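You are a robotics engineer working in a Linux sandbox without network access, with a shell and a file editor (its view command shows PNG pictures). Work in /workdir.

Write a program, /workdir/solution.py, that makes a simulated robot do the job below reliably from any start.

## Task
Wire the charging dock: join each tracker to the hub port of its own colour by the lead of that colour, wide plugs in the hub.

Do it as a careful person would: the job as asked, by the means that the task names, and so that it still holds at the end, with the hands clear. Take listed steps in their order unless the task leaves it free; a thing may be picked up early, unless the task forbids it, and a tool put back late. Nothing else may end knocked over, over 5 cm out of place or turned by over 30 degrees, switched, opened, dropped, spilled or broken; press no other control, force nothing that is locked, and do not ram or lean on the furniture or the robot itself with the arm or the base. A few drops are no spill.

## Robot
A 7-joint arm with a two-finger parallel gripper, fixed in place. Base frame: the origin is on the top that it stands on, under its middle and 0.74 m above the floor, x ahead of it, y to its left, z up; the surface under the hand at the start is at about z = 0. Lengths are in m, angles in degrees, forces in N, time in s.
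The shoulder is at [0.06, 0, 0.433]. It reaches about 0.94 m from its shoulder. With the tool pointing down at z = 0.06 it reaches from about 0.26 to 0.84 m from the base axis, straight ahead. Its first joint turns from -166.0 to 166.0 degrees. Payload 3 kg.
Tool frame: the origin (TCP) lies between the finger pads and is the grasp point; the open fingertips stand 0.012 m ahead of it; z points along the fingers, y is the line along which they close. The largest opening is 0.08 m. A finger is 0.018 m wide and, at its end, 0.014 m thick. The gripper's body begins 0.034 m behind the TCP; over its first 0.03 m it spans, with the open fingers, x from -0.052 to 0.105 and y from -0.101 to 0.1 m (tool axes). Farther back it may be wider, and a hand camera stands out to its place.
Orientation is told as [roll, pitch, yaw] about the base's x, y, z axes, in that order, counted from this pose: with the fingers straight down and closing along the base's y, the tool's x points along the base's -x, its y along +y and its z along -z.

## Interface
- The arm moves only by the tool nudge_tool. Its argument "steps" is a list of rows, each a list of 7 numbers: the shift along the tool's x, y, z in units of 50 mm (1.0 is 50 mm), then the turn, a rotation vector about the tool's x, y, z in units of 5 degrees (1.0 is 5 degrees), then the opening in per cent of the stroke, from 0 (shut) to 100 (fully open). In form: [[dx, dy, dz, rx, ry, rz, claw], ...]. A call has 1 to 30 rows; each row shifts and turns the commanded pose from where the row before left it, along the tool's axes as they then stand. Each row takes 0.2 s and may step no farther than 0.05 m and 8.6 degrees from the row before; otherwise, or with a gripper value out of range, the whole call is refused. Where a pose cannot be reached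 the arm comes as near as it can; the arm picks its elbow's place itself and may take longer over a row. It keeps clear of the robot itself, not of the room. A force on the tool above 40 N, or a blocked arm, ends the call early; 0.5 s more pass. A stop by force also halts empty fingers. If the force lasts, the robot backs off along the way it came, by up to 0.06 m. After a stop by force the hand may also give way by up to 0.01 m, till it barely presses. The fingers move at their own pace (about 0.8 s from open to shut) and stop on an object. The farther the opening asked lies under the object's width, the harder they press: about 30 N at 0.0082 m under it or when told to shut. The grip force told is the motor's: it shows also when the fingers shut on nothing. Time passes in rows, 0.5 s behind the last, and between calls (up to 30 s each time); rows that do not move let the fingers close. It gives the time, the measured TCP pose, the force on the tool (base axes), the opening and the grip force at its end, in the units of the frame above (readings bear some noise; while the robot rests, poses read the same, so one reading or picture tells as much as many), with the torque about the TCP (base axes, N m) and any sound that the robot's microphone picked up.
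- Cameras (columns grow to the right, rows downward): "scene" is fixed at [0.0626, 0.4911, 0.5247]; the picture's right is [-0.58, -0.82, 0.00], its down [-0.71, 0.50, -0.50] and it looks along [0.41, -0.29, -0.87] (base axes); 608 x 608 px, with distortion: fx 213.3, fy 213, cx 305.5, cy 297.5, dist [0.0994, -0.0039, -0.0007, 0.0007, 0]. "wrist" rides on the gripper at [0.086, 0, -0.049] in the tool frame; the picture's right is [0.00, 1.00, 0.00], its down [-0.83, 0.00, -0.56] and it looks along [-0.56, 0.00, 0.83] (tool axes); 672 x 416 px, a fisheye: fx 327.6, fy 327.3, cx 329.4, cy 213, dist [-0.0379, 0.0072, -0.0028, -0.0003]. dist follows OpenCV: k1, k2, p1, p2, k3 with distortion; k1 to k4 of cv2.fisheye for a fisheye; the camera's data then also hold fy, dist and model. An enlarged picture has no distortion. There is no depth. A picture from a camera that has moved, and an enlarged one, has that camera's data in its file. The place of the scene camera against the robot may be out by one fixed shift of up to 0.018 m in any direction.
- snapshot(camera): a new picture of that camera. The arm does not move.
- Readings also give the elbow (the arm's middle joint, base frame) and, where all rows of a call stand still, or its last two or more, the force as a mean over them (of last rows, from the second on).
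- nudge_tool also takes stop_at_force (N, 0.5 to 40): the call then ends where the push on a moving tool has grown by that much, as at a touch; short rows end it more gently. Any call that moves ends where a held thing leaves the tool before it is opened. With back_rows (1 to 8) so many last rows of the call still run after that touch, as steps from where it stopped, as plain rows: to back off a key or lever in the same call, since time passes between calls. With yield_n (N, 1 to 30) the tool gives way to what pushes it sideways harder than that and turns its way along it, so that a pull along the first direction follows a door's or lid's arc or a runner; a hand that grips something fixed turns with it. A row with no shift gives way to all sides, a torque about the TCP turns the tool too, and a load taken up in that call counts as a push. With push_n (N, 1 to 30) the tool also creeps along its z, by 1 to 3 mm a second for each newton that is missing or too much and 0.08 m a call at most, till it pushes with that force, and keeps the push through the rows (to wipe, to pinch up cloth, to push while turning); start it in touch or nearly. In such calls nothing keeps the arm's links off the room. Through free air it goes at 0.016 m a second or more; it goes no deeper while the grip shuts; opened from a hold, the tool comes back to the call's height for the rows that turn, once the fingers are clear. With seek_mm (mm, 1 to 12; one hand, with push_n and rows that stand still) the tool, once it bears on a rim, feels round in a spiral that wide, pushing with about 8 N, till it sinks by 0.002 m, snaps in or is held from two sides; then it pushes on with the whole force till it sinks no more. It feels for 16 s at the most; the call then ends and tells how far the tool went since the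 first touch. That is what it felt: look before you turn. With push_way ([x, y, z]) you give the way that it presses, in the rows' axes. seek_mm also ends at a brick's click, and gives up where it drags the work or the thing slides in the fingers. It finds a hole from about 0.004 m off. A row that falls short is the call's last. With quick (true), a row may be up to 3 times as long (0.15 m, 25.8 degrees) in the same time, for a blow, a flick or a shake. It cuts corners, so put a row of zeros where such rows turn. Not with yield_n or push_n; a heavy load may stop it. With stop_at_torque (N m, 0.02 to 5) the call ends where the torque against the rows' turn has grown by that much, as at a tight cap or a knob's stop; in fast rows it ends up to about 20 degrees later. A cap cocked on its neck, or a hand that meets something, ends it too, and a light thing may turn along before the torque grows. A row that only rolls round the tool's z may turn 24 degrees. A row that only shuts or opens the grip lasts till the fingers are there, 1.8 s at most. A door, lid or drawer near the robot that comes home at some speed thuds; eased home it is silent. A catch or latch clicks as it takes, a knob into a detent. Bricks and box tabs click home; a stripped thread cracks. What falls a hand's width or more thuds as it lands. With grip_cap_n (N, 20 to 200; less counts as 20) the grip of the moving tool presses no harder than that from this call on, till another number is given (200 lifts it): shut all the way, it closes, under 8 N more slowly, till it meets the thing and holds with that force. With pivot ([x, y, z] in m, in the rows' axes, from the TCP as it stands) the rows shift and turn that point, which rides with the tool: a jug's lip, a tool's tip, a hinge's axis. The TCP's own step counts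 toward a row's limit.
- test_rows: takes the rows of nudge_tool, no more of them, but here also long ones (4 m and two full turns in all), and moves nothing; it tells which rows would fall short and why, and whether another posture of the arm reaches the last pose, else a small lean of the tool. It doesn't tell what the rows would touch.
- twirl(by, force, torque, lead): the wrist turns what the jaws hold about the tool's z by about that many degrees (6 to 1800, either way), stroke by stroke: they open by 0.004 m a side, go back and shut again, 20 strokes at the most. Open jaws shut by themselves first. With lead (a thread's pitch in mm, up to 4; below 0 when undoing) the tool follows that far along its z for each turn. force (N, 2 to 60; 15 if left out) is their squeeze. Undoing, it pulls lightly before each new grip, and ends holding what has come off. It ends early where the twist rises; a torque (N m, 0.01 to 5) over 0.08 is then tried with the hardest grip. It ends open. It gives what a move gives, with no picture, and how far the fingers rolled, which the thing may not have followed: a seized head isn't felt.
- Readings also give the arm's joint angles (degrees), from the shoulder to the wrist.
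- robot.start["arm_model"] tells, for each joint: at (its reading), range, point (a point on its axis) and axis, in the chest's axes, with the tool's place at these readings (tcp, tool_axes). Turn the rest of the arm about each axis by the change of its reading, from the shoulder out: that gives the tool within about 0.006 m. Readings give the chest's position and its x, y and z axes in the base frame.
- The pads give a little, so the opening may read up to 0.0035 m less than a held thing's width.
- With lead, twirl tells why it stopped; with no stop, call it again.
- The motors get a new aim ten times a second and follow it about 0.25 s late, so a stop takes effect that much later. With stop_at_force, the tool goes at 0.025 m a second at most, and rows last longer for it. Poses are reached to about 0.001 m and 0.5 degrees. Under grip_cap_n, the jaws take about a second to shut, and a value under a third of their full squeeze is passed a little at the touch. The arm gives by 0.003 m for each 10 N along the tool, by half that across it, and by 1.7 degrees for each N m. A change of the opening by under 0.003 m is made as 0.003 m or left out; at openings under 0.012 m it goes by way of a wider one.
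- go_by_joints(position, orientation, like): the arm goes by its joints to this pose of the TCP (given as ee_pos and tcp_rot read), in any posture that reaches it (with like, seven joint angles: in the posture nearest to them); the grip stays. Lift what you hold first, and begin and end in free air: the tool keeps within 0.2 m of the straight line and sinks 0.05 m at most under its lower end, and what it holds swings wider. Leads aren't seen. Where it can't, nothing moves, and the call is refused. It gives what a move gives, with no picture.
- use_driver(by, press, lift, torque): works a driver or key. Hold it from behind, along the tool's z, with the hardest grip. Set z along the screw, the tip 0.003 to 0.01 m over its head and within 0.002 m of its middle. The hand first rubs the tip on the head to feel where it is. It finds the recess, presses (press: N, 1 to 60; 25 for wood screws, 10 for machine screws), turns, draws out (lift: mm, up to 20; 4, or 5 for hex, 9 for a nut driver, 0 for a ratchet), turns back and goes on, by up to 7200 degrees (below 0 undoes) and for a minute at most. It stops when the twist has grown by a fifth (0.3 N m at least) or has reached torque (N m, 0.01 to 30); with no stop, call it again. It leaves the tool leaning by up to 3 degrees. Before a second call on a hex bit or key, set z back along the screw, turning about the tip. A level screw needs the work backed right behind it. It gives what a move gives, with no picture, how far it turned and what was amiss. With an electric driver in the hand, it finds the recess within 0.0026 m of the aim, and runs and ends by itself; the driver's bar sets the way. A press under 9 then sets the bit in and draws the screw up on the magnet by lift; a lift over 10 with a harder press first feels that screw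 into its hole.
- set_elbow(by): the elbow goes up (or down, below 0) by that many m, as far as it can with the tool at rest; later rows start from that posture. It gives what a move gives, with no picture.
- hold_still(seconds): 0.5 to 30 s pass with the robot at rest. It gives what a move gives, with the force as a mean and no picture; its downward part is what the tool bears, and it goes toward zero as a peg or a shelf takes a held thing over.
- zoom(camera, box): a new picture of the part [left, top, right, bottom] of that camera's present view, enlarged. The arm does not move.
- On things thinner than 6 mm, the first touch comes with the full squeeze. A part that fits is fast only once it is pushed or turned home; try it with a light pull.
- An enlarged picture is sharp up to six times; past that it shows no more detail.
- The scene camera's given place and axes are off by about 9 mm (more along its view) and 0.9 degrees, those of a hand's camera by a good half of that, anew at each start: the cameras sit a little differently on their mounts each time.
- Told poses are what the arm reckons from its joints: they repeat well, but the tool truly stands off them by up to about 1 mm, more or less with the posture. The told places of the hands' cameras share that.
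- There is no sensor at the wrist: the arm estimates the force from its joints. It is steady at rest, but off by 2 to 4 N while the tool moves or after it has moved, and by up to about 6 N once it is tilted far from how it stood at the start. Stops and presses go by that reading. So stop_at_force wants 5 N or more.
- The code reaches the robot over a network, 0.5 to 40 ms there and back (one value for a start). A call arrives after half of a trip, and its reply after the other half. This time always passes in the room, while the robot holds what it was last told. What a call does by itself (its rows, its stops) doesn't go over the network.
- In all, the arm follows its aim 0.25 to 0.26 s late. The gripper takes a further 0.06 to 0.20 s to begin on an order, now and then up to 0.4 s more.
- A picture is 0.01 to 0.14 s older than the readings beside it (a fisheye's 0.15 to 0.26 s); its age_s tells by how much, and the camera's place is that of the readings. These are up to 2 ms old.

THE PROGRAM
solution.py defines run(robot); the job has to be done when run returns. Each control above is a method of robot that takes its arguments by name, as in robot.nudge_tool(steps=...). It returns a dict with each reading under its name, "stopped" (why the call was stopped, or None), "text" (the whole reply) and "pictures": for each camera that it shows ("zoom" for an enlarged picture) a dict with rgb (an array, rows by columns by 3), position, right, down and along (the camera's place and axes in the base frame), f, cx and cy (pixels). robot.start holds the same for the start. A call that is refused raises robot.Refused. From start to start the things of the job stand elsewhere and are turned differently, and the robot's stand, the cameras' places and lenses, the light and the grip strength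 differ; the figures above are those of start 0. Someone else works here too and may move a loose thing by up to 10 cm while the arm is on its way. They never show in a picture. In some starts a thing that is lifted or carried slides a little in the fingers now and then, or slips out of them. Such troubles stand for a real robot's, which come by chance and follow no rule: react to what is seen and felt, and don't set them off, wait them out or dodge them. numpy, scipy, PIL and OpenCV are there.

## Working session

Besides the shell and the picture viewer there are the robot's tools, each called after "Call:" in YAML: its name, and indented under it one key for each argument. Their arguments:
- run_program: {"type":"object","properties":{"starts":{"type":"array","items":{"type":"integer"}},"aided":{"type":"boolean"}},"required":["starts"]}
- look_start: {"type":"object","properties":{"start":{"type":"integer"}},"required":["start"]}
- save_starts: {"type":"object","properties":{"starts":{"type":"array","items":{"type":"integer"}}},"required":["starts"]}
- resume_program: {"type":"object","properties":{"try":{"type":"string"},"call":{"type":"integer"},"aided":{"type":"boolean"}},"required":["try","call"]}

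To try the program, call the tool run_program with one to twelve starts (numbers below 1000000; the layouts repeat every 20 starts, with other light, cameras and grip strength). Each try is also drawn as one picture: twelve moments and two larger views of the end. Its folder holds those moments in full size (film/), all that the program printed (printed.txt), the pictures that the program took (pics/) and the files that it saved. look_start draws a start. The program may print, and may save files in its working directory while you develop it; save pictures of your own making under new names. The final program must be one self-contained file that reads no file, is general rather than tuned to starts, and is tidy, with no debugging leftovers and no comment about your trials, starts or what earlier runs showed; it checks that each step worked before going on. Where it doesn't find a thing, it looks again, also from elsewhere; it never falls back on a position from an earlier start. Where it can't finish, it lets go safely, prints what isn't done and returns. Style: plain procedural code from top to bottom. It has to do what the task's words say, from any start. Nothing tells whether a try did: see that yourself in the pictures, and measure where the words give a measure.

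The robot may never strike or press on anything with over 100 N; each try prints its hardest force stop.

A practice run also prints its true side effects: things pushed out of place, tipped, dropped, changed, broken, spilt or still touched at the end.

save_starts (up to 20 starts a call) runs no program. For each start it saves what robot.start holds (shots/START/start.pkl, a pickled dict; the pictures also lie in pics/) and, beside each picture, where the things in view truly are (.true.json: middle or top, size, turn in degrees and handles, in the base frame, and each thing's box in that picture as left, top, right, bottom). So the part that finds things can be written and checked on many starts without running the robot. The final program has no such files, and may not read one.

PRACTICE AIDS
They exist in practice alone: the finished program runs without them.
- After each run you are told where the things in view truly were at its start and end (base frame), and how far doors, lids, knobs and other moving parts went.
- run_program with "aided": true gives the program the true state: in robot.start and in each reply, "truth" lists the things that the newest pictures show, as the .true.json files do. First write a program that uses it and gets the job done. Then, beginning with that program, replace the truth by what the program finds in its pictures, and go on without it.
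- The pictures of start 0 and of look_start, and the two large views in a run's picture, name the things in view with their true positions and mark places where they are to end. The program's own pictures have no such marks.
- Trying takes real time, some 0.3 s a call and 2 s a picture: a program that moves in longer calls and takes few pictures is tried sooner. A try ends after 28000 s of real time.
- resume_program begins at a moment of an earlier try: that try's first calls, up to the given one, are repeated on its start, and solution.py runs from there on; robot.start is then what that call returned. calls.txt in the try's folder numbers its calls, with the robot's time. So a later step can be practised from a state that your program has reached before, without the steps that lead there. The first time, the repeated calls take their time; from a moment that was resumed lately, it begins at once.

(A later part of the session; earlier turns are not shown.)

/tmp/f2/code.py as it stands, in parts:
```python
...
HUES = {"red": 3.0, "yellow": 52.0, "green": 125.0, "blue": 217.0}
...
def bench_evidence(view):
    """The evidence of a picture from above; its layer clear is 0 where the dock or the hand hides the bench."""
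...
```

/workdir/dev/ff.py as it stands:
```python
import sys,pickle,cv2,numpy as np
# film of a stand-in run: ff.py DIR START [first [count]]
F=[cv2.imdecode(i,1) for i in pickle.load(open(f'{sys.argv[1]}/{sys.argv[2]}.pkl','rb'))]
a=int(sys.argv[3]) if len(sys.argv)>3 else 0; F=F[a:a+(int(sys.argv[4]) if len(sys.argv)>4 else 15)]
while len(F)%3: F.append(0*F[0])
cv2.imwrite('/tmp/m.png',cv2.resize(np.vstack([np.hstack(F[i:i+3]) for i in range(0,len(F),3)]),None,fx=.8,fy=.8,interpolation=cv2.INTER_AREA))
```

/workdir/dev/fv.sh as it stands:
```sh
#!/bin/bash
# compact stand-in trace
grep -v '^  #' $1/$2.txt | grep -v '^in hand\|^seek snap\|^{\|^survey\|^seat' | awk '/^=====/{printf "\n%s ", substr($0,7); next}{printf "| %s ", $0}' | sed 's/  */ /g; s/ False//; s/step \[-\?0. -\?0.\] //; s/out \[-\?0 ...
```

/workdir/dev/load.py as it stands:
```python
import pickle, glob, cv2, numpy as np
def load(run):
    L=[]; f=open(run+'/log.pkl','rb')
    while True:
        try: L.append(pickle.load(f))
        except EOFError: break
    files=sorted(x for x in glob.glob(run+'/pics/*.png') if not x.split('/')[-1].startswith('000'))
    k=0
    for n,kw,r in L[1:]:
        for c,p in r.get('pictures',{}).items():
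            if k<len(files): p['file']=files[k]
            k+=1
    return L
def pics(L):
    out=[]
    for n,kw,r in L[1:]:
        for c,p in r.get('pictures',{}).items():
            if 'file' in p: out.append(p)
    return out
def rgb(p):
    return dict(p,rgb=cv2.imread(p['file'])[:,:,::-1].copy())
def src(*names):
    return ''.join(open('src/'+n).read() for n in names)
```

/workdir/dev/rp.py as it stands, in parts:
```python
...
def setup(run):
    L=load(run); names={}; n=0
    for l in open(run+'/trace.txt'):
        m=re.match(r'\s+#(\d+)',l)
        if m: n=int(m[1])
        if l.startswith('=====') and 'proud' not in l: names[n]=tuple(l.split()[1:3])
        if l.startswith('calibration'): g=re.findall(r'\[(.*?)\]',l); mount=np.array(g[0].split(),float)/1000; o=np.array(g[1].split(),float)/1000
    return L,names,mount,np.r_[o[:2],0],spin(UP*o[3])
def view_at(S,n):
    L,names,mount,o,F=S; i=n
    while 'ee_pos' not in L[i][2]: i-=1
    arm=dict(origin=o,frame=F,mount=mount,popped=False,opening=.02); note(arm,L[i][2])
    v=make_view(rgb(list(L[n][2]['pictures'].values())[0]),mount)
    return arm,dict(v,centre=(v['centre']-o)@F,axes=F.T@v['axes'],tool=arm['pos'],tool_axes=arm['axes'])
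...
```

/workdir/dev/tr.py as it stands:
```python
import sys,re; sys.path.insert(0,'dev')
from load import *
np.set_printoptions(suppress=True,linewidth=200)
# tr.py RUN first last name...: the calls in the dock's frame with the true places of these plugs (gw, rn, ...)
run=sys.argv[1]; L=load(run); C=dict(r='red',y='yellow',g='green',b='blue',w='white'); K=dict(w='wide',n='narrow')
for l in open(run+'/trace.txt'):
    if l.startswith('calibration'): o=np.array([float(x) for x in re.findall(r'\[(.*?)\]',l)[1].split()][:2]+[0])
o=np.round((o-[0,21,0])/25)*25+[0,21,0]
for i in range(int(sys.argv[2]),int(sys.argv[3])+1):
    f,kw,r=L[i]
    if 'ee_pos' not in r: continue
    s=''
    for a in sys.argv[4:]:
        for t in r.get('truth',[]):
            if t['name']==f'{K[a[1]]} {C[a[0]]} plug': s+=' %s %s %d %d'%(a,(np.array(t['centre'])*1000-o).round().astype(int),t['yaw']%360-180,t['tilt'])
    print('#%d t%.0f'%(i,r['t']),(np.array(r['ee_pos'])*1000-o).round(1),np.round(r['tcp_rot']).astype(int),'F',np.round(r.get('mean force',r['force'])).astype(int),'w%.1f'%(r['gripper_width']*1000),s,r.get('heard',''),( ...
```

View /tmp/m.png

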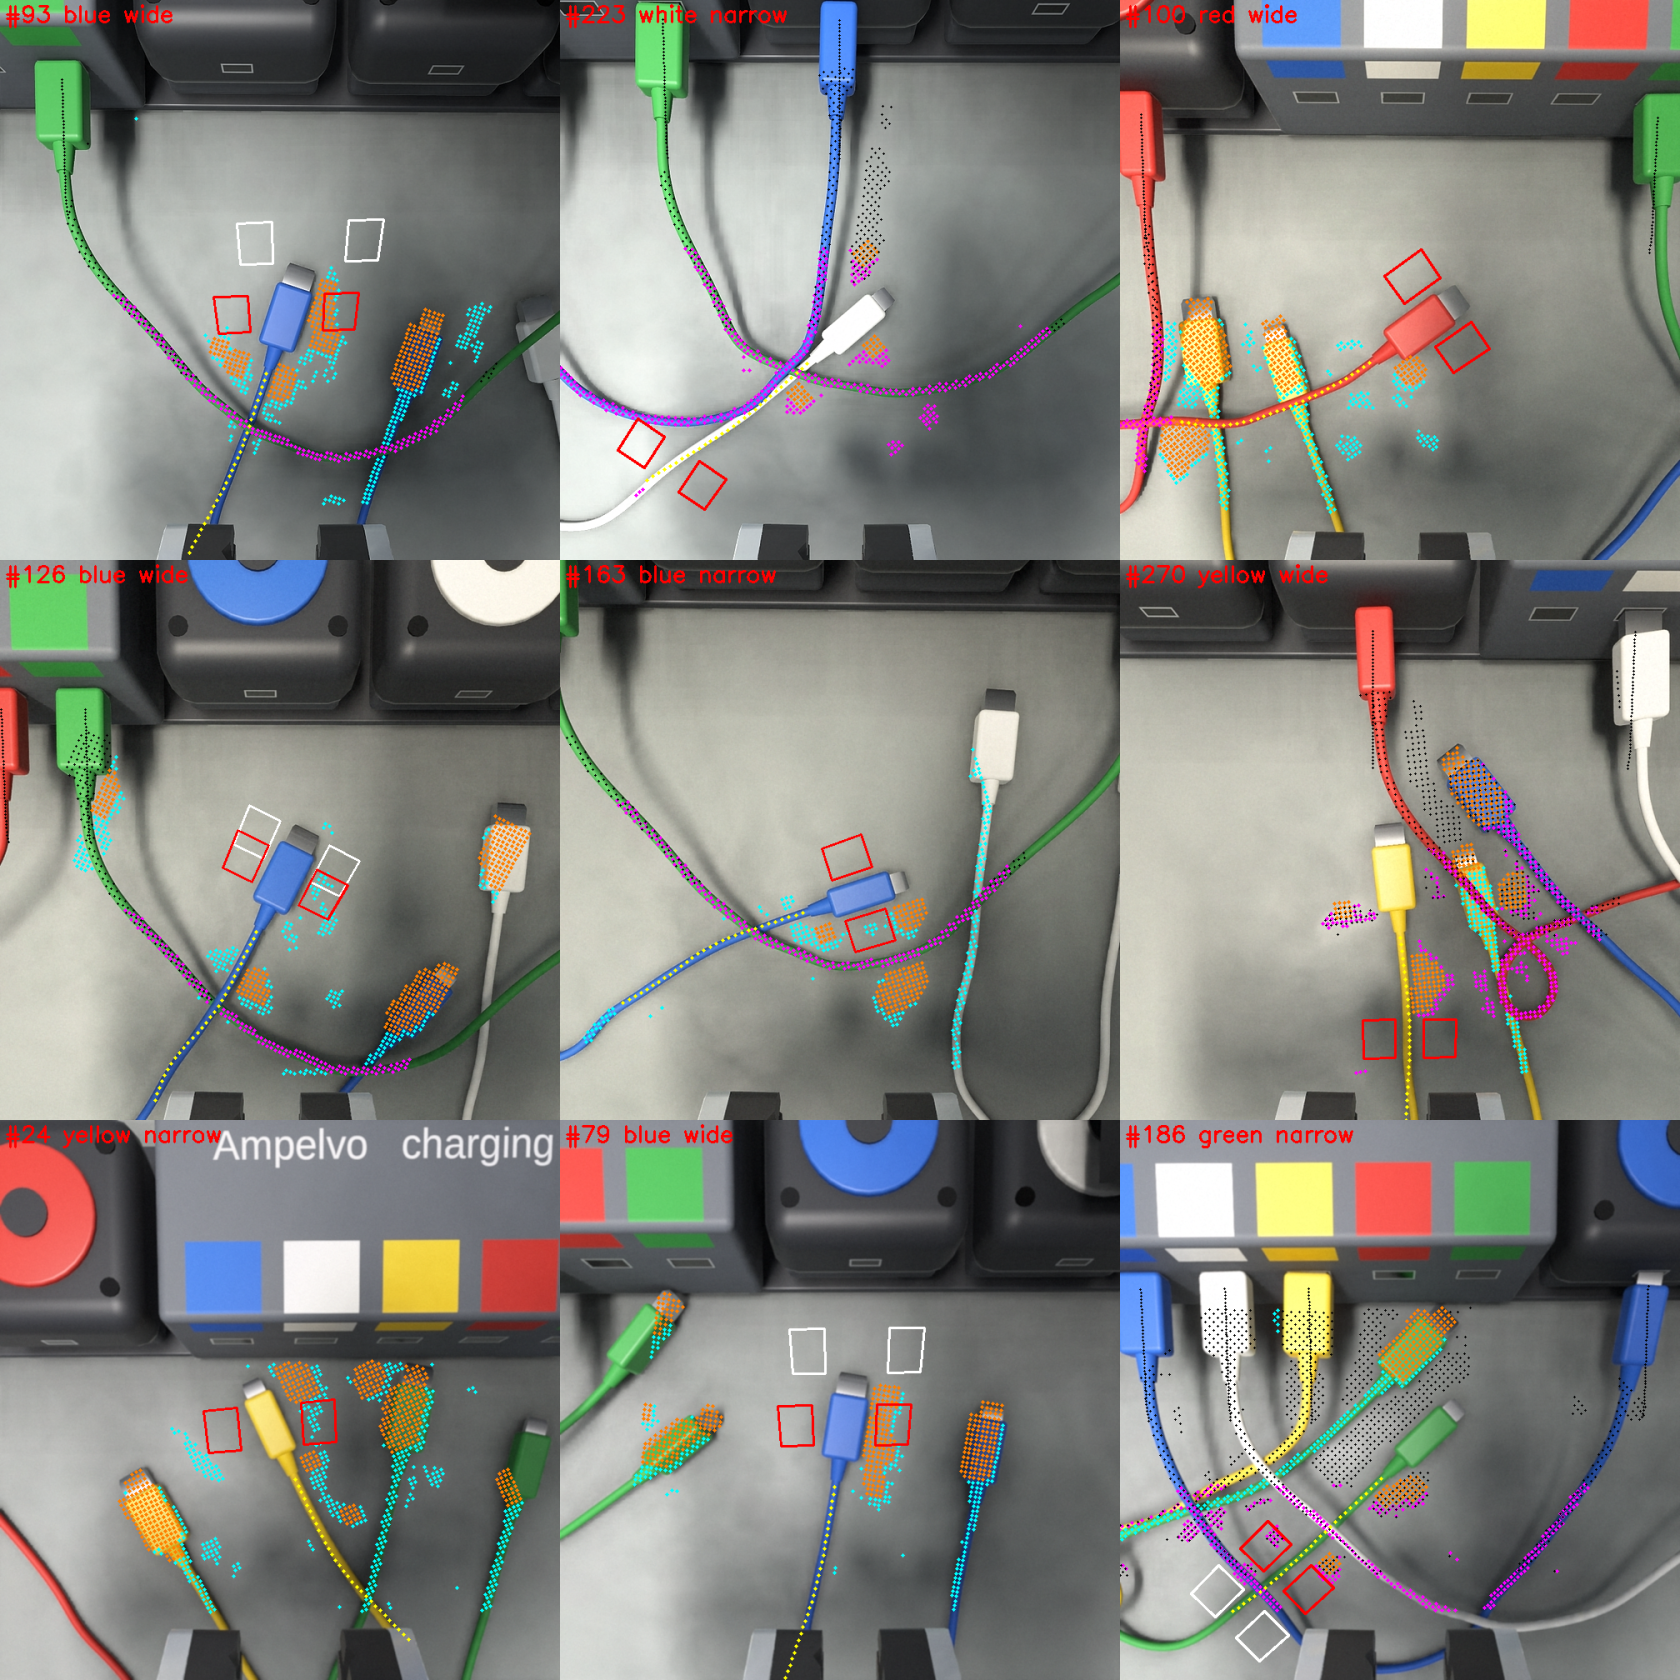

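```bash
cd /workdir && cat > dev/t10.py <<'E'
import sys; sys.path.insert(0,'dev')
from rp import *
import time
def white_cords(light, coloured, scale):
    shrink = min(1.0, 1 / (0.0006 * scale))
    light_, taken = (cv2.resize(a, None, fx=shrink, fy=shrink, interpolation=cv2.INTER_AREA) for a in (light, coloured))
    taken = np.minimum(taken * 4, 1)
    y, x = np.mgrid[-14:15, -14:15] / (scale * shrink)
    ridge = np.zeros_like(light_)
    for angle in np.arange(10) * np.pi / 10:
        along, across = x * np.cos(angle) + y * np.sin(angle), y * np.cos(angle) - x * np.sin(angle)
        strips = [np.exp(-(along / 0.003) ** 2 - ((across - offset) / 0.0006) ** 2) for offset in (0, -0.0034, 0.0034)]
        middle, left, right = (cv2.filter2D(light_ + sign * taken, -1, strip / strip.sum()) for strip, sign in zip(strips, (-1, 1, 1)))
        ridge = np.maximum(ridge, middle - np.maximum(left, right))
    return cv2.resize(ridge, light.shape[::-1])
ims=[]
for a in sys.argv[1:]:
    if a.startswith('runs'): S=setup(a); continue
    n=int(a); arm,view=view_at(S,n); ev=bench_evidence(view); t=time.time()
    R=white_cords(ev['light']*.2,np.max([ev[c] for c in HUES],0),view['focal']/view['centre'][2])*ev['clear']
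    im=view['rgb'][:,:,::-1].copy(); im[R>.025]=(255,200,0); im[R>.04]=(0,200,0); im[R>.08]=(0,0,255)
    cv2.putText(im,'#%d'%n,(5,26),0,0.9,(0,0,255),2); ims.append(cv2.resize(im,(480,480),interpolation=cv2.INTER_AREA))
print(time.time()-t)
while len(ims)%4: ims.append(0*ims[0])
cv2.imwrite('/tmp/m.png',np.vstack([np.hstack(ims[i:i+4]) for i in range(0,len(ims),4)]))
E
python3 dev/t10.py runs/014_start43 93 199 223 237 runs/014_start41 163 197 256 270 runs/014_start46 24 147 171 186
```

```text
0.4013838768005371
```

View /tmp/m.png

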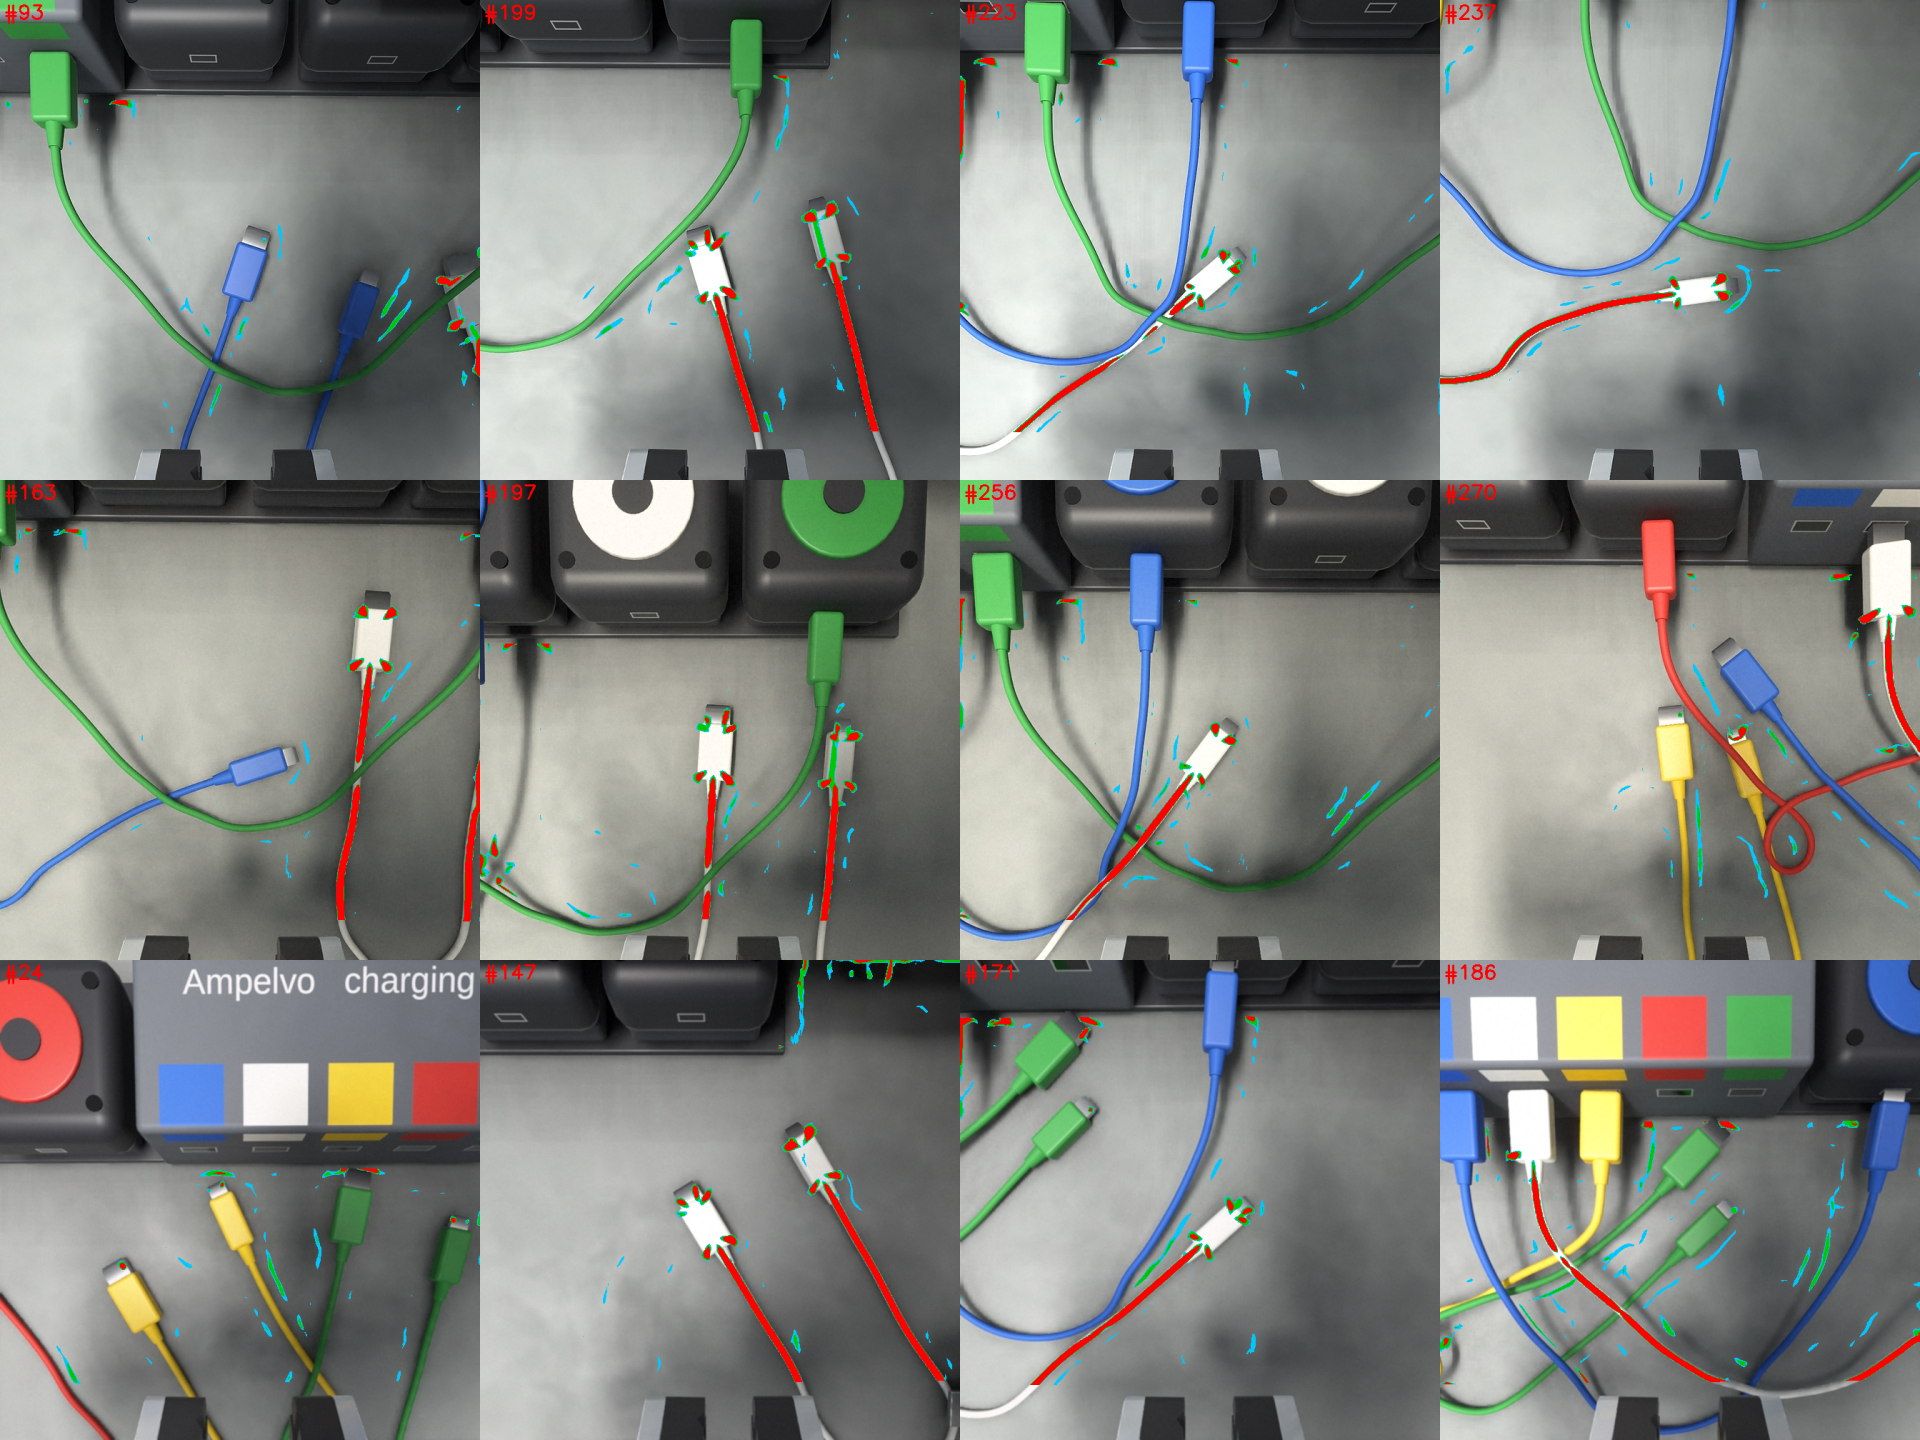

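```bash
cd /workdir && python3 dev/tr.py runs/014_start46 188 196 gn bn; python3 dev/tr.py runs/014_start46 255 263 rn yn;  python3 dev/tr.py runs/014_start46 41 46 yw; python3 dev/tr.py runs/014_start41 271 277 yw; python3 dev/tr.py runs/014_start41 190 196 bw; tail -12 /tmp/f2/7.txt; dev/fv.sh /tmp/f2 17 | tail -5;  tail -30 /tmp/f2/17.txt | grep -v '^  #'; dev/fv.sh /tmp/f2 6 | tail -18
```

```text
#188 t302 [  2.3 130.4  57. ] [ 0  7 43] F [-1  0  1] w12.5  gn [-41  56   5] -47 90 bn [-116   19   30] -5 100  
#189 t305 [ 18.5 112.5  13.9] [ 0  7 43] F [-1  0  1] w12.5  gn [-41  56   5] -47 90 bn [-116   19   30] -5 100  
#190 t306 [ 18.4 112.4  13.7] [ 0  7 43] F [-1  0  1] w2.4  gn [-41  56   5] -47 90 bn [-116   19   30] -5 100  
#191 t309 [ 60.6 140.8  13.8] [-1  8 42] F [ -6 -29   6] w2.6  gn [-1 87  5] -50 90 bn [-73  37   5] -33 90  
#192 t310 [ 60.7 141.3  13.9] [ 0  8 42] F [-1  1  1] w12.3  gn [-1 86  5] -45 90 bn [-72  37   5] -37 90  
#193 t312 [ 61.6 151.8  91.5] [ 0  7 43] F [ 1  0 -1] w12.3  gn [-22  78   5] -37 90 bn [-67  43   5] -35 90  
#194 t314 [-34.1 111.8 104.9] [ 0 30 90] F [0 0 0] w12.3  gn [-22  78   5] -37 90 bn [-67  43   5] -35 90  
#196 t315 [-16.5 135.7 103.9] [ 0 30 90] F [0 0 1] w12.3  gn [-22  78   5] -37 90 bn [-67  43   5] -35 90  
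#256 t400 [117.4  40.4  56. ] [ 0  7 99] F [0 0 0] w18.7  rn [166  20   5] -139 90 yn [188  15  34] 5 90  
#257 t403 [135.4  56.3  14.8] [ 0  7 99] F [ 0 -1  1] w18.7  rn [166  20   5] -139 90 yn [188  15  33] 6 92  
#258 t404 [135.4  56.4  14.2] [ 0  7 99] F [0 0 1] w2.2  rn [154  14   5] -151 91 yn [188  15  33] 6 92  
#259 t406 [ 96.  102.   16.5] [ 0  7 99] F [ 0 -1  0] w2.2  rn [107  57   7] -165 90 yn [181  78   5] 31 88 pop 
#261 t409 [137.4 151.   57. ] [  0   7 110] F [0 0 0] w2.2  rn [155 110  37] -147 73 yn [126 222  10] 104 68  
#262 t411 [137.1 151.   15. ] [  0   7 110] F [0 0 1] w2.2  rn [153 108   6] -160 92 yn [130 223   5] 108 88  
#263 t412 [137.2 151.1  14.7] [  0   7 110] F [0 0 0] w12.3  rn [155 108   6] -154 90 yn [130 223   5] 108 88  
#41 t53 [118.1  42.7  56.3] [-4 14 56] F [0 0 1] w22.4  yw [118  40   5] -34 88  
#42 t55 [118.1  42.8  16.3] [-4 14 56] F [-1  1  0] w22.4  yw [118  40   5] -34 88  
#43 t56 [118.1  42.7  16.1] [-4 14 56] F [-1  1  0] w15.4  yw [117  40   5] -33 88  
#44 t58 [118.3  43.   88.7] [-4 14 56] F [1 0 0] w0.0  yw [130  28   5] -24 88  row 4: the held thing left the tool; the commande
#45 t58 [118.2  42.9  88.5] [-4 14 56] F [-1  0  0] w12.1  yw [130  28   5] -24 88  
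#46 t60 [118.3  43.4  89.6] [-4 14 56] F [-1  0  1] w12.1  yw [130  28   5] -24 88  
#272 t424 [106.7 114.3  58.2] [ 0  7 97] F [ 2 -2  0] w12.5  yw [111  88   5] 7 90  
#273 t426 [107.7 113.4  15.8] [ 0  7 97] F [ 1 -2  1] w12.5  yw [111  88   5] 7 90  
#274 t427 [108.2 111.4  16.9] [ 0  7 97] F [ 1 -2  1] w12.5  yw [111  88   5] 7 90  
#275 t428 [108.7 112.5  18.7] [ 0  7 97] F [ 0 -1  2] w0.0  yw [113  85   5] 7 93  row 1: the force on the tool passed its limit at 
#276 t429 [108.6 112.   18.2] [ 0  7 97] F [ 1 -2  0] w11.9  yw [114  86   5] 6 90  
#277 t431 [107.7 111.8  90.3] [ 0  7 97] F [ 1  0 -1] w11.9  yw [114  86   5] 6 90  
#191 t309 [27.7 79.  58.7] [  0   7 115] F [ 1 -1  0] w12.5  bw [51 39  7] 15 78  
#192 t312 [33.5 90.2 17.5] [  0   7 115] F [ 1 -2  4] w12.2  bw [70 56  5] 28 91  
#193 t313 [34.1 90.6 16.9] [  0   7 115] F [ 3 -2  4] w0.0  bw [71 58  5] 40 90  
#194 t314 [32.9 89.9 16.1] [  0   7 115] F [-1 -3  5] w11.6  bw [72 57  5] 35 90  
#195 t316 [33.4 89.  92.2] [  0   7 115] F [ 1 -3  0] w11.9  bw [74 56  6] 36 82  
#196 t318 [-218.   113.7  104.8] [ 0 30 90] F [ 0 -2  2] w11.9  bw [74 56  6] 36 82  
    reseat(arm, bench, proud[0]) if proud else handle(arm, bench, plug)
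                                               ~~~~~~^^^^^^^^^^^^^^^^^^
  File "solution.py", line 1183, in handle
    if grip and take(arm, bench, plug, grip):
                ~~~~^^^^^^^^^^^^^^^^^^^^^^^^
  File "solution.py", line 1023, in take
    if holds_as_meant(arm, bench, plug, grip["hold"]):
       ~~~~~~~~~~~~~~^^^^^^^^^^^^^^^^^^^^^^^^^^^^^^^^
  File "solution.py", line 1011, in holds_as_meant
    "any": [(0.0004, max(widths) + 0.0004)], "cord": [(0.0004, 0.003)]}
                     ~~~^^^^^^^^
ValueError: max() iterable argument is empty
6 green narrow 1.0 [-60.5 19.7] 8 -0.51 | grip body at -5 tilt 14 turn -10 open 22 step [-10. 7.] out [-3. 24.] price 1.30 | [held] greennarrow 
7 green wide 0.6 [ 7.6 19.3] 61 0.24 | grip cord at -64 tilt 20 turn -32 open 18 out [-40. 22.] price 4.55 | [held] green2 | put down [-200. 120.] 0 
8 red narrow 1.0 [167.4 93.3] 27 -0.44 | grip collar at -23 tilt 7 open 12 run-in -2 out [-7. 14.] price 0.50 | [held] rednarrow 
9 red wide 1.0 [223.4 121.1] 60 0.43 | grip collar at -23 tilt 7 open 12 run-in -2 price 0.50 | [held] redwide | Not done: these plugs are not in their ports: wide green 

seat red wide 0.99 [ 0.  -0.7  0.  -1.3  0. ]
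seat white wide 0.99 [-0.  -0.6  0.   0.6  0. ]
seat yellow wide 0.99 [ 0.  -0.7  0.  -0.9  0. ]
seat red narrow 0.9 [-0.  -0.8 -0.   1.2  0. ]
seat yellow narrow 0.98 [ 0.  -0.7  0.   1.6  0. ]
survey []
survey []
survey []
Not done: these plugs are not in their ports: wide green
9 red wide 1.0 [252.7 49.6] 32 0.44 | grip collar at -23 tilt 7 roll -3 open 12 run-in -2 price 0.59 | [held] redwide 
10 red narrow 0.76 [152.3 23.1] 30 -0.01 | grip body at -5 tilt 14 turn -10 roll -4 open 22 price 0.72 | [held] rednarrow | take failed 0.0 0.0136 
11 red narrow 0.76 [154.5 22.5] 30 -0.0 | grip body at -5 tilt 14 turn -10 roll -4 open 22 step [-6. 10.] price 2.98 | [held] rednarrow | take failed -0.0 0.0135 
12 red narrow 0.76 [155.8 21.1] 31 -0.01 | grip any at -12 tilt 7 roll -8 open 18 out [-13. 22.] price 3.75 | [held] rednarrow | take failed 0.0 0.0132 
13 red narrow 0.75 [156.5 21.2] 33 -0.0 | grip cord at -52 tilt 20 open 12 out [-14. 22.] price 4.17 | [held] red14 | put down [100. 80.] 52 
14 red narrow 0.82 [102.3 83.1] 56 True -0.52 | grip any at 0 tilt 7 roll -4 open 15 price 3.32 | [held] rednarrow | put down [130. 60.] 17 
15 red narrow 0.83 [123.8 57.6] 41 True -0.47 | grip any at -11 tilt 30 open 15 price 3.61 | [held] rednarrow | put down [175. 120.] 52 
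16 red narrow 0.85 [173.8 125.6] 77 True -0.53 | grip any at 10 tilt 7 open 15 price 3.28 | [held] rednarrow | put down [100. 60.] 17 
17 red narrow 0.73 [99.4 62.3] 31 True -0.44 | grip any at 0 tilt 7 turn -14 open 21 price 3.44 | [held] rednarrow | put down [190. 120.] 52 
18 red narrow 0.86 [182. 120.7] 78 True -0.24 | grip any at 9 tilt 7 turn -14 open 21 price 3.58 | [held] rednarrow | put down [100. 60.] 17 
19 red narrow 0.71 [100. 63.5] 32 True -0.4 | grip any at -12 tilt 7 open 15 price 3.79 | [held] rednarrow | put down [130. 60.] 17 
20 red narrow 0.73 [133.8 63. ] 46 True -0.49 | grip any at 0 tilt 30 roll -4 open 15 price 3.47 | [held] rednarrow | put down [175. 120.] 52 
21 red narrow 0.85 [174.5 125.1] 77 True -0.25 | grip any at 0 tilt 7 turn -14 open 21 price 3.59 | [held] rednarrow | put down [100. 60.] 17 
22 red narrow 0.81 [99.2 57.4] 39 True -0.52 | grip any at -12 tilt 7 roll -4 open 15 price 3.76 | [held] rednarrow | put down [130. 60.] 34 
23 red narrow 0.72 [128.6 62.4] 43 True -0.43 | grip any at 20 tilt 7 roll -8 open 15 price 3.63 | [held] rednarrow | put down [175. 120.] 52 
24 red narrow 0.85 [172.8 121.2] 76 True -0.13 | grip any at 19 tilt 30 turn 14 open 21 price 3.97 | [held] rednarrow | put down [115. 60.] 17 
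25 red narrow 0.73 [111.8 68.7] 48 True -0.39 | grip any at -12 tilt 7 roll -4 open 15 price 4.06 | [held] rednarrow | put down [175. 120.] 52 | Not done: these plugs are not in their ports: narrow red 
```

```bash
cd /workdir && dev/fv.sh /tmp/f2 4 170; python3 dev/ff.py /tmp/f2 4 8 18; cp /tmp/m.png /tmp/m4.png; python3 dev/ff.py /tmp/f2 6 8 6; python3 -c "
import cv2,numpy as np
cv2.imwrite('/tmp/m.png',np.vstack([cv2.imread('/tmp/m4.png'),cv2.imread('/tmp/m.png')]))"
```

```text
0 yellow narrow 1.0 [32.1 38.6] 12 -0.54 | grip body at 0 tilt 14 open 18 price 0.00 | [held] yellownarrow 
1 yellow wide 1.0 [100.8 56.5] -50 0.4 | grip body at 0 tilt 25 roll 4 open 22 price 0.17 | [held] yellowwide 
2 blue wide 1.0 [-98.3 43.7] 5 0.34 | grip body at 0 tilt 14 open 22 price 0.00 | [held] bluewide 
3 blue narrow 1.0 [-154.7 33.5] -37 -0.5 | grip body at 0 tilt 25 roll 4 open 18 price 0.17 | take failed 5.2 
4 blue narrow 1.0 [-153. 32.3] -39 -0.55 | grip body at 0 tilt 14 roll 8 open 18 price 1.74 | [held] bluenarrow 
5 white wide 0.96 [-242.9 20.7] -18 0.46 | grip any at -11 tilt 30 open 22 price 3.48 | [held] whitewide | put down [-200. 60.] 17 
6 white wide 0.97 [-199.5 59.4] 19 0.44 | grip collar at -23 tilt 7 open 12 run-in -2 price 0.50 | [held] whitewide 
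7 white narrow 0.95 [-174. 52.8] -50 -0.37 | grip body at 0 tilt 14 roll 8 open 18 price 0.24 | [held] whitenarrow 
8 green wide 1.0 [-31.7 84.4] -26 0.4 | grip body at 0 tilt 14 open 22 price 0.00 | [held] greenwide 
9 green narrow 1.0 [-119.4 73.1] -26 -0.44 | grip body at 0 tilt 25 open 18 step [-23. -8.] price 0.99 | take failed 10.5 
10 green narrow 1.0 [-121.5 70.9] -29 -0.55 | grip body at 0 tilt 25 open 18 step [-23. -6.] price 2.43 | take failed 9.5 
11 green narrow 1.0 [-123.1 68.3] -31 -0.42 | grip body at 0 tilt 25 open 18 step [-23. -6.] price 4.42 | take failed 10.3 
12 green narrow 1.0 [-123.6 66.2] -31 -0.47 | grip any at 0 tilt 7 roll 4 open 18 step [-23. -6.] price 4.77 | [held] greennarrow | put down [-185. 120.] -17 
13 red wide 0.87 [199.7 33.1] -17 0.21 | grip collar at -23 tilt 7 open 12 run-in -2 out [10. 31.] price 0.56 | [held] redwide 
14 red narrow 0.89 [138.2 37.8] 23 -0.33 | grip body at 0 tilt 14 roll -4 open 18 out [-4. 9.] price 0.12 | [held] rednarrow | take failed 0.0 0.014 
15 red narrow 0.76 [139.1 38.3] 24 -0.03 | grip collar at -23 tilt 7 open 12 run-in -2 out [-4. 9.] price 0.50 | [held] rednarrow | put down [85. 80.] 52 
16 red narrow 0.75 [88.7 81.5] 55 True -0.48 | grip any at 0 tilt 7 roll -4 open 15 price 3.41 | [held] rednarrow | put down [115. 80.] 52 
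17 red narrow 0.8 [114. 79.3] 54 True -0.44 | grip any at 0 tilt 7 roll -4 open 15 price 3.60 | [held] rednarrow | put down [175. 120.] 52 
18 green narrow 0.86 [-173.8 79.7] -47 -0.3 | grip body at 0 tilt 25 turn -10 roll 4 open 22 run-in 11 step [-16. 18.] out [20. 19.] price 2.12 | take failed inf 
19 red narrow 0.75 [169.4 127.7] 79 True -0.41 | grip any at 0 tilt 7 open 15 price 3.49 | [held] rednarrow | put down [190. 120.] 52 
20 red narrow 0.97 [181.3 118.9] 75 -0.58 | grip body at 0 tilt 14 open 18 price 0.01 | [held] rednarrow | put down [100. 60.] 17 
21 red narrow 0.73 [101. 62.3] 32 True -0.4 | grip any at 0 tilt 30 open 15 price 3.39 | [held] rednarrow | put down [130. 60.] 34 
22 red narrow 0.74 [127. 63.5] 45 True -0.39 | grip any at 0 tilt 7 turn 14 roll -8 open 21 price 3.68 | [held] rednarrow | put down [190. 120.] 52 
23 green narrow 0.77 [-173.9 80.1] -48 True -0.22 | grip any at 20 tilt 30 turn 15 open 21 step [-16. 18.] price 4.95 | take failed inf 
24 green narrow 0.79 [-172.1 80.6] -48 True -0.18 | grip any at 20 tilt 7 turn 30 open 29 step [-16. 18.] out [7. 7.] price 7.02 | [held] | take failed 9.9 0 
25 red narrow 0.98 [186.8 123. ] 76 -0.43 | grip body at 0 tilt 14 open 18 price 0.01 | [held] rednarrow | take failed -0.0 0.0122 
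26 red narrow 0.97 [186.4 122.9] 77 -0.51 | grip collar at -24 tilt 7 turn 8 open 15 run-in -2 price 0.84 | [held] rednarrow | put down [100. 60.] 34 
27 red narrow 0.89 [100.1 66.4] 46 -0.36 | grip body at -5 tilt 14 turn 10 roll -4 open 22 price 0.61 | [held] rednarrow | take failed 0.3 0.0082 
28 red narrow 0.83 [99.7 71.6] 56 -0.2 | grip body at 0 tilt 7 roll -8 open 18 price 1.90 | [held] rednarrow | take failed 0.0 0.0082 
29 red narrow 0.9 [96.5 75.9] 56 -0.39 | grip collar at -24 tilt 7 turn -8 open 15 run-in -1 step [12. 2.] price 2.02 | [held] rednarrow | put down [130. 60.] 34 
30 red narrow 0.74 [128.1 63.4] 44 True -0.49 | grip any at -12 tilt 30 open 15 price 3.59 | [pop] ('yellow', 'narrow') | [held] rednarrow | put down [175. 120.] 52 
31 yellow narrow 1.0 [123.1 39.2] 52 -0.52 | grip body at 0 tilt 14 turn -10 roll -8 open 22 price 0.36 | [held] yellownarrow 
32 green narrow 0.66 [-177.1 67.4] -40 -0.66 | grip body at 0 tilt 25 roll 4 open 18 step [-18. 15.] out [18. 22.] price 2.64 | take failed inf 
33 green narrow 0.74 [-177. 67.2] -39 -0.74 | grip body at 0 tilt 25 roll 4 open 18 step [-19. 15.] out [18. 22.] price 4.10 | take failed inf 
34 green narrow 0.74 [-176.9 66.9] -39 -0.74 | grip body at 0 tilt 25 roll 4 open 18 step [-19. 15.] out [18. 22.] price 5.79 | take failed inf 
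35 red narrow 0.73 [173.2 130.3] 82 True -0.49 | grip any at -12 tilt 7 turn -14 open 21 price 3.82 | [held] rednarrow | put down [100. 60.] 17 
36 red narrow 0.73 [101.8 60.2] 30 True -0.4 | grip any at 0 tilt 7 roll -4 open 15 price 3.43 | [held] rednarrow | put down [130. 60.] 17 
37 green narrow 0.7 [-177.6 70.8] -43 True -0.56 | grip any at 0 tilt 30 open 15 step [-18. 16.] out [20. 22.] price 7.71 | take failed inf | Not done: these plugs are no
```

View /tmp/m.png

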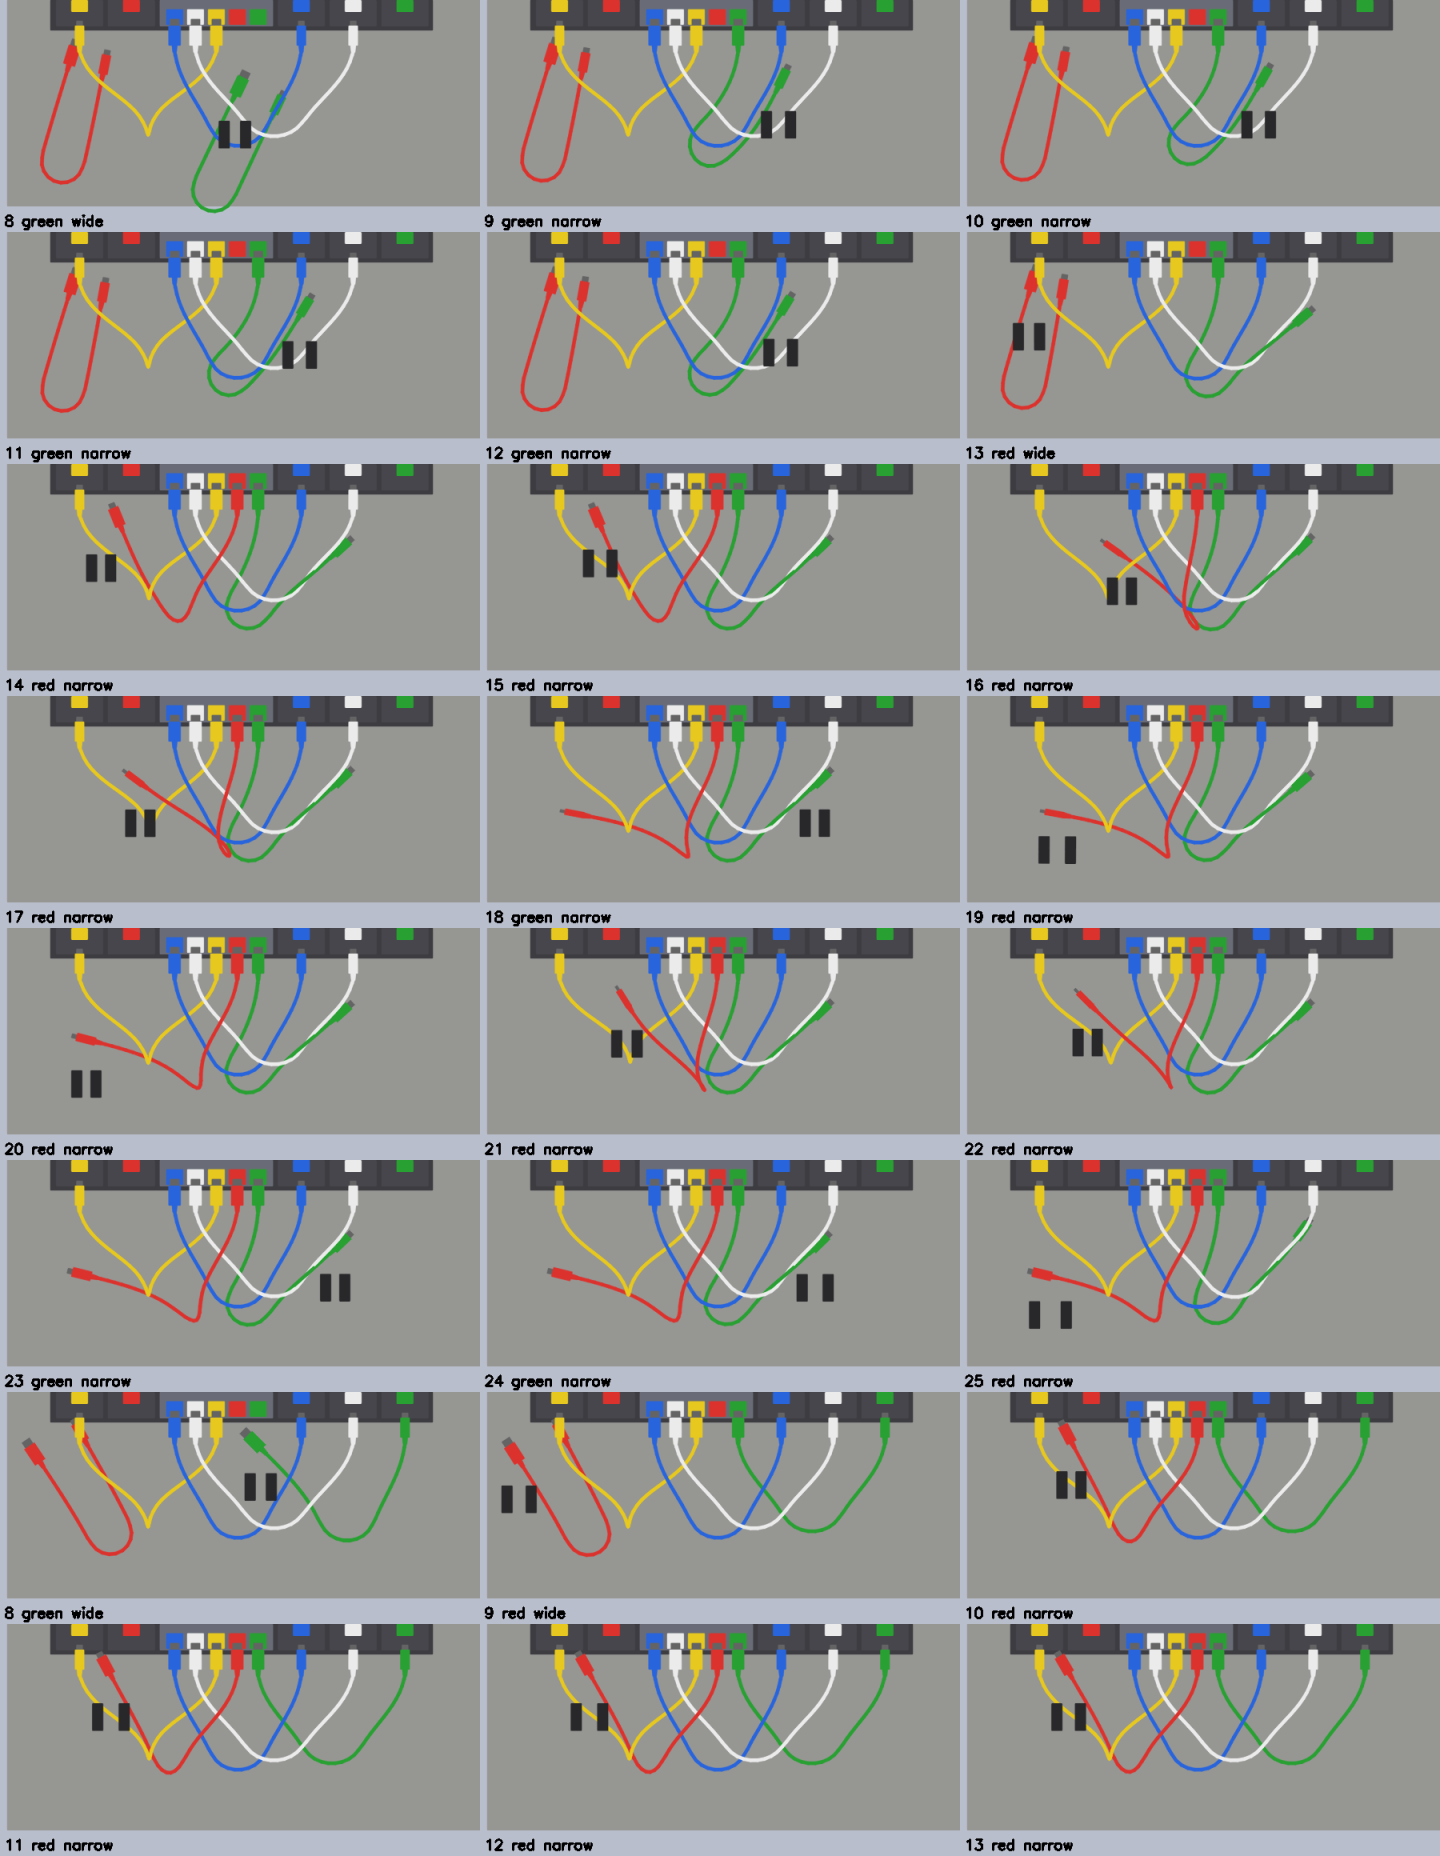

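```bash
cd /workdir && dev/fv.sh /tmp/f2 7 170 | head -32; python3 dev/ff.py /tmp/f2 17 5 6; cp /tmp/m.png /tmp/m4.png; python3 dev/ff.py /tmp/f2 7 7 18; python3 -c "
import cv2,numpy as np
cv2.imwrite('/tmp/m.png',np.vstack([cv2.imread('/tmp/m4.png'),cv2.imread('/tmp/m.png')]))"
```

```text
0 yellow narrow 1.0 [48.3 53.1] 2 -0.47 | grip body at 0 tilt 14 open 18 price 0.00 | [held] yellownarrow 
1 yellow wide 0.99 [111.8 58.2] -65 0.42 | grip body at 0 tilt 14 roll 11 open 22 price 0.33 | [held] yellowwide 
2 blue wide 1.0 [-102.5 109. ] 17 0.44 | grip body at 0 tilt 14 open 22 price 0.00 | [held] bluewide 
3 blue narrow 1.0 [-157.9 88.1] -61 -0.47 | grip body at 0 tilt 14 roll 4 open 18 run-in 20 price 0.78 | [held] bluenarrow 
4 green narrow 1.0 [-52.8 72.8] 0 -0.41 | grip body at 0 tilt 25 open 18 price 0.05 | [held] greennarrow 
5 green wide 1.0 [-45.6 41.8] 49 0.43 | grip body at 0 tilt 14 turn -10 roll -4 open 26 price 0.24 | [held] greenwide 
6 white wide 0.96 [-164.8 20.3] -12 0.39 | grip collar at -23 tilt 7 open 12 run-in -2 price 0.50 | [held] whitewide 
7 white narrow 0.95 [-162.4 39.1] -43 -0.25 | grip body at 0 tilt 14 roll 8 open 18 price 0.24 | [held] whitenarrow 
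8 red narrow 1.0 [154.5 22.5] 28 -0.42 | grip body at 0 tilt 25 roll -4 open 18 out [-12. 23.] price 0.83 | [held] rednarrow 
9 red wide 1.0 [208.7 50.7] 23 0.39 | grip collar at -23 tilt 7 open 12 run-in -2 price 0.50 | [held] | take failed 3.4 0 
10 red wide 1.0 [210.3 46.6] 24 0.44 | grip collar at -23 tilt 7 open 12 run-in -2 price 2.00 | [pop] ('yellow', 'narrow') | [held] redwide 
11 yellow narrow 0.95 [123.3 55.8] 52 -0.29 | grip any at -24 tilt 30 turn -14 open 24 step [15. 19.] out [-42. 33.] price 4.69 | [held] | take failed 2.3 0 
12 yellow narrow 0.89 [100.9 46.8] 49 -0.38 | grip body at -5 tilt 14 roll -8 open 18 step [23. 27.] out [-26. 22.] price 6.65 | take failed inf 
13 yellow narrow 0.96 [94.5 47.6] 41 -0.28 | grip body at 0 tilt 14 roll -4 open 18 out [-7. 8.] price 3.16 | take failed 18.6 
14 yellow narrow 0.84 [93.5 47.3] 39 -0.23 | grip body at 0 tilt 14 roll -4 open 18 out [-4. 5.] price 4.61 | take failed 15.0 
15 yellow narrow 0.89 [94.4 48.5] 37 -0.17 | grip collar at -24 tilt 7 turn -8 open 15 run-in -2 step [29. 22.] out [-33. 43.] price 7.50 | [held] | take failed 8.1 0 | [
16 red narrow 0.97 [112.2 18.8] 53 -0.37 | grip any at -12 tilt 7 roll -11 open 18 step [22. 29.] out [-23. 33.] price 8.36 | take failed 4.9 
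17 red narrow 0.94 [98.7 19. ] 50 -0.33 | grip cord at -64 tilt 7 turn -31 open 18 step [23. 28.] out [-46. 39.] price 16.19 | take failed inf 
18 red narrow 0.95 [85. 19.1] 47 -0.35 | grip cord at -94 tilt 7 turn -7 open 12 step [24. 26.] out [-44. 41.] price 23.52 | [held] | take failed 0.1 0 
19 yellow narrow 0.81 [36.7 43. ] 24 -0.26 | grip collar at -23 tilt 7 open 12 run-in -2 step [13. 34.] out [-21. 47.] price 10.00 | [held] | take failed 0.2 0 | [pop] ('
20 white wide 0.78 [ 7.4 22.2] 43 0.39 | grip cord at -82 tilt 7 turn -16 open 12 out [-41. 44.] price 4.38 | [held] white2 | put down [-125. 80.] 0 
21 white wide 0.79 [-118.8 57.4] 11 0.18 | grip collar at -23 tilt 7 open 12 run-in -1 step [-10. 7.] out [-9. 47.] price 2.35 | [held] whitewide 
22 red narrow 0.51 [45.6 36. ] 41 -0.19 | grip cord at -40 tilt 20 turn -5 open 12 step [27. 24.] out [-39. 45.] price 23.02 | [pop] ('white', 'wide') | take failed inf 
23 white wide 0.47 [31. 16.] 26 -0.04 | grip cord at -98 tilt 7 turn 9 open 12 out [-26. 54.] price 7.81 | [held] | take failed 0.0 0 
24 red narrow 0.58 [45.1 33.2] 40 -0.32 | grip cord at -58 tilt 20 turn -7 open 12 step [28. 23.] out [-38. 46.] price 20.95 | [held] | take failed 1.8 0 
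25 white wide 0.48 [24.3 42.5] 46 0.08 | grip cord at -82 tilt 20 open 12 out [-43. 42.] price 8.39 | [held] | take failed 1.6 0 
26 red narrow 0.67 [45.5 39.4] 46 -0.25 | grip cord at -88 tilt 7 turn -9 open 12 step [-17. 17.] out [-43. 42.] price 16.27 | [held] | take failed 5.6 0 
27 yellow narrow 1.0 [29.8 19.7] 8 -0.44 | grip cord at -64 tilt 7 turn 3 open 12 step [22. 29.] out [-8. 59.] price 10.25 | [held] | take failed 2.8 0 
28 red narrow 0.99 [40.2 35.5] 45 -0.44 | grip cord at -46 tilt 20 turn -22 open 18 step [26. 25.] out [-42. 43.] price 42.91 | [held] | take failed 3.8 0 | [pop] ('blue'
29 green narrow 0.53 [-261.5 15.9] 0 -0.01 | grip cord at -56 tilt 7 turn -28 open 12 step [ 17. -17.] out [ 0. 60.] price 4.68 | [held] | Traceback (most recent call las
```

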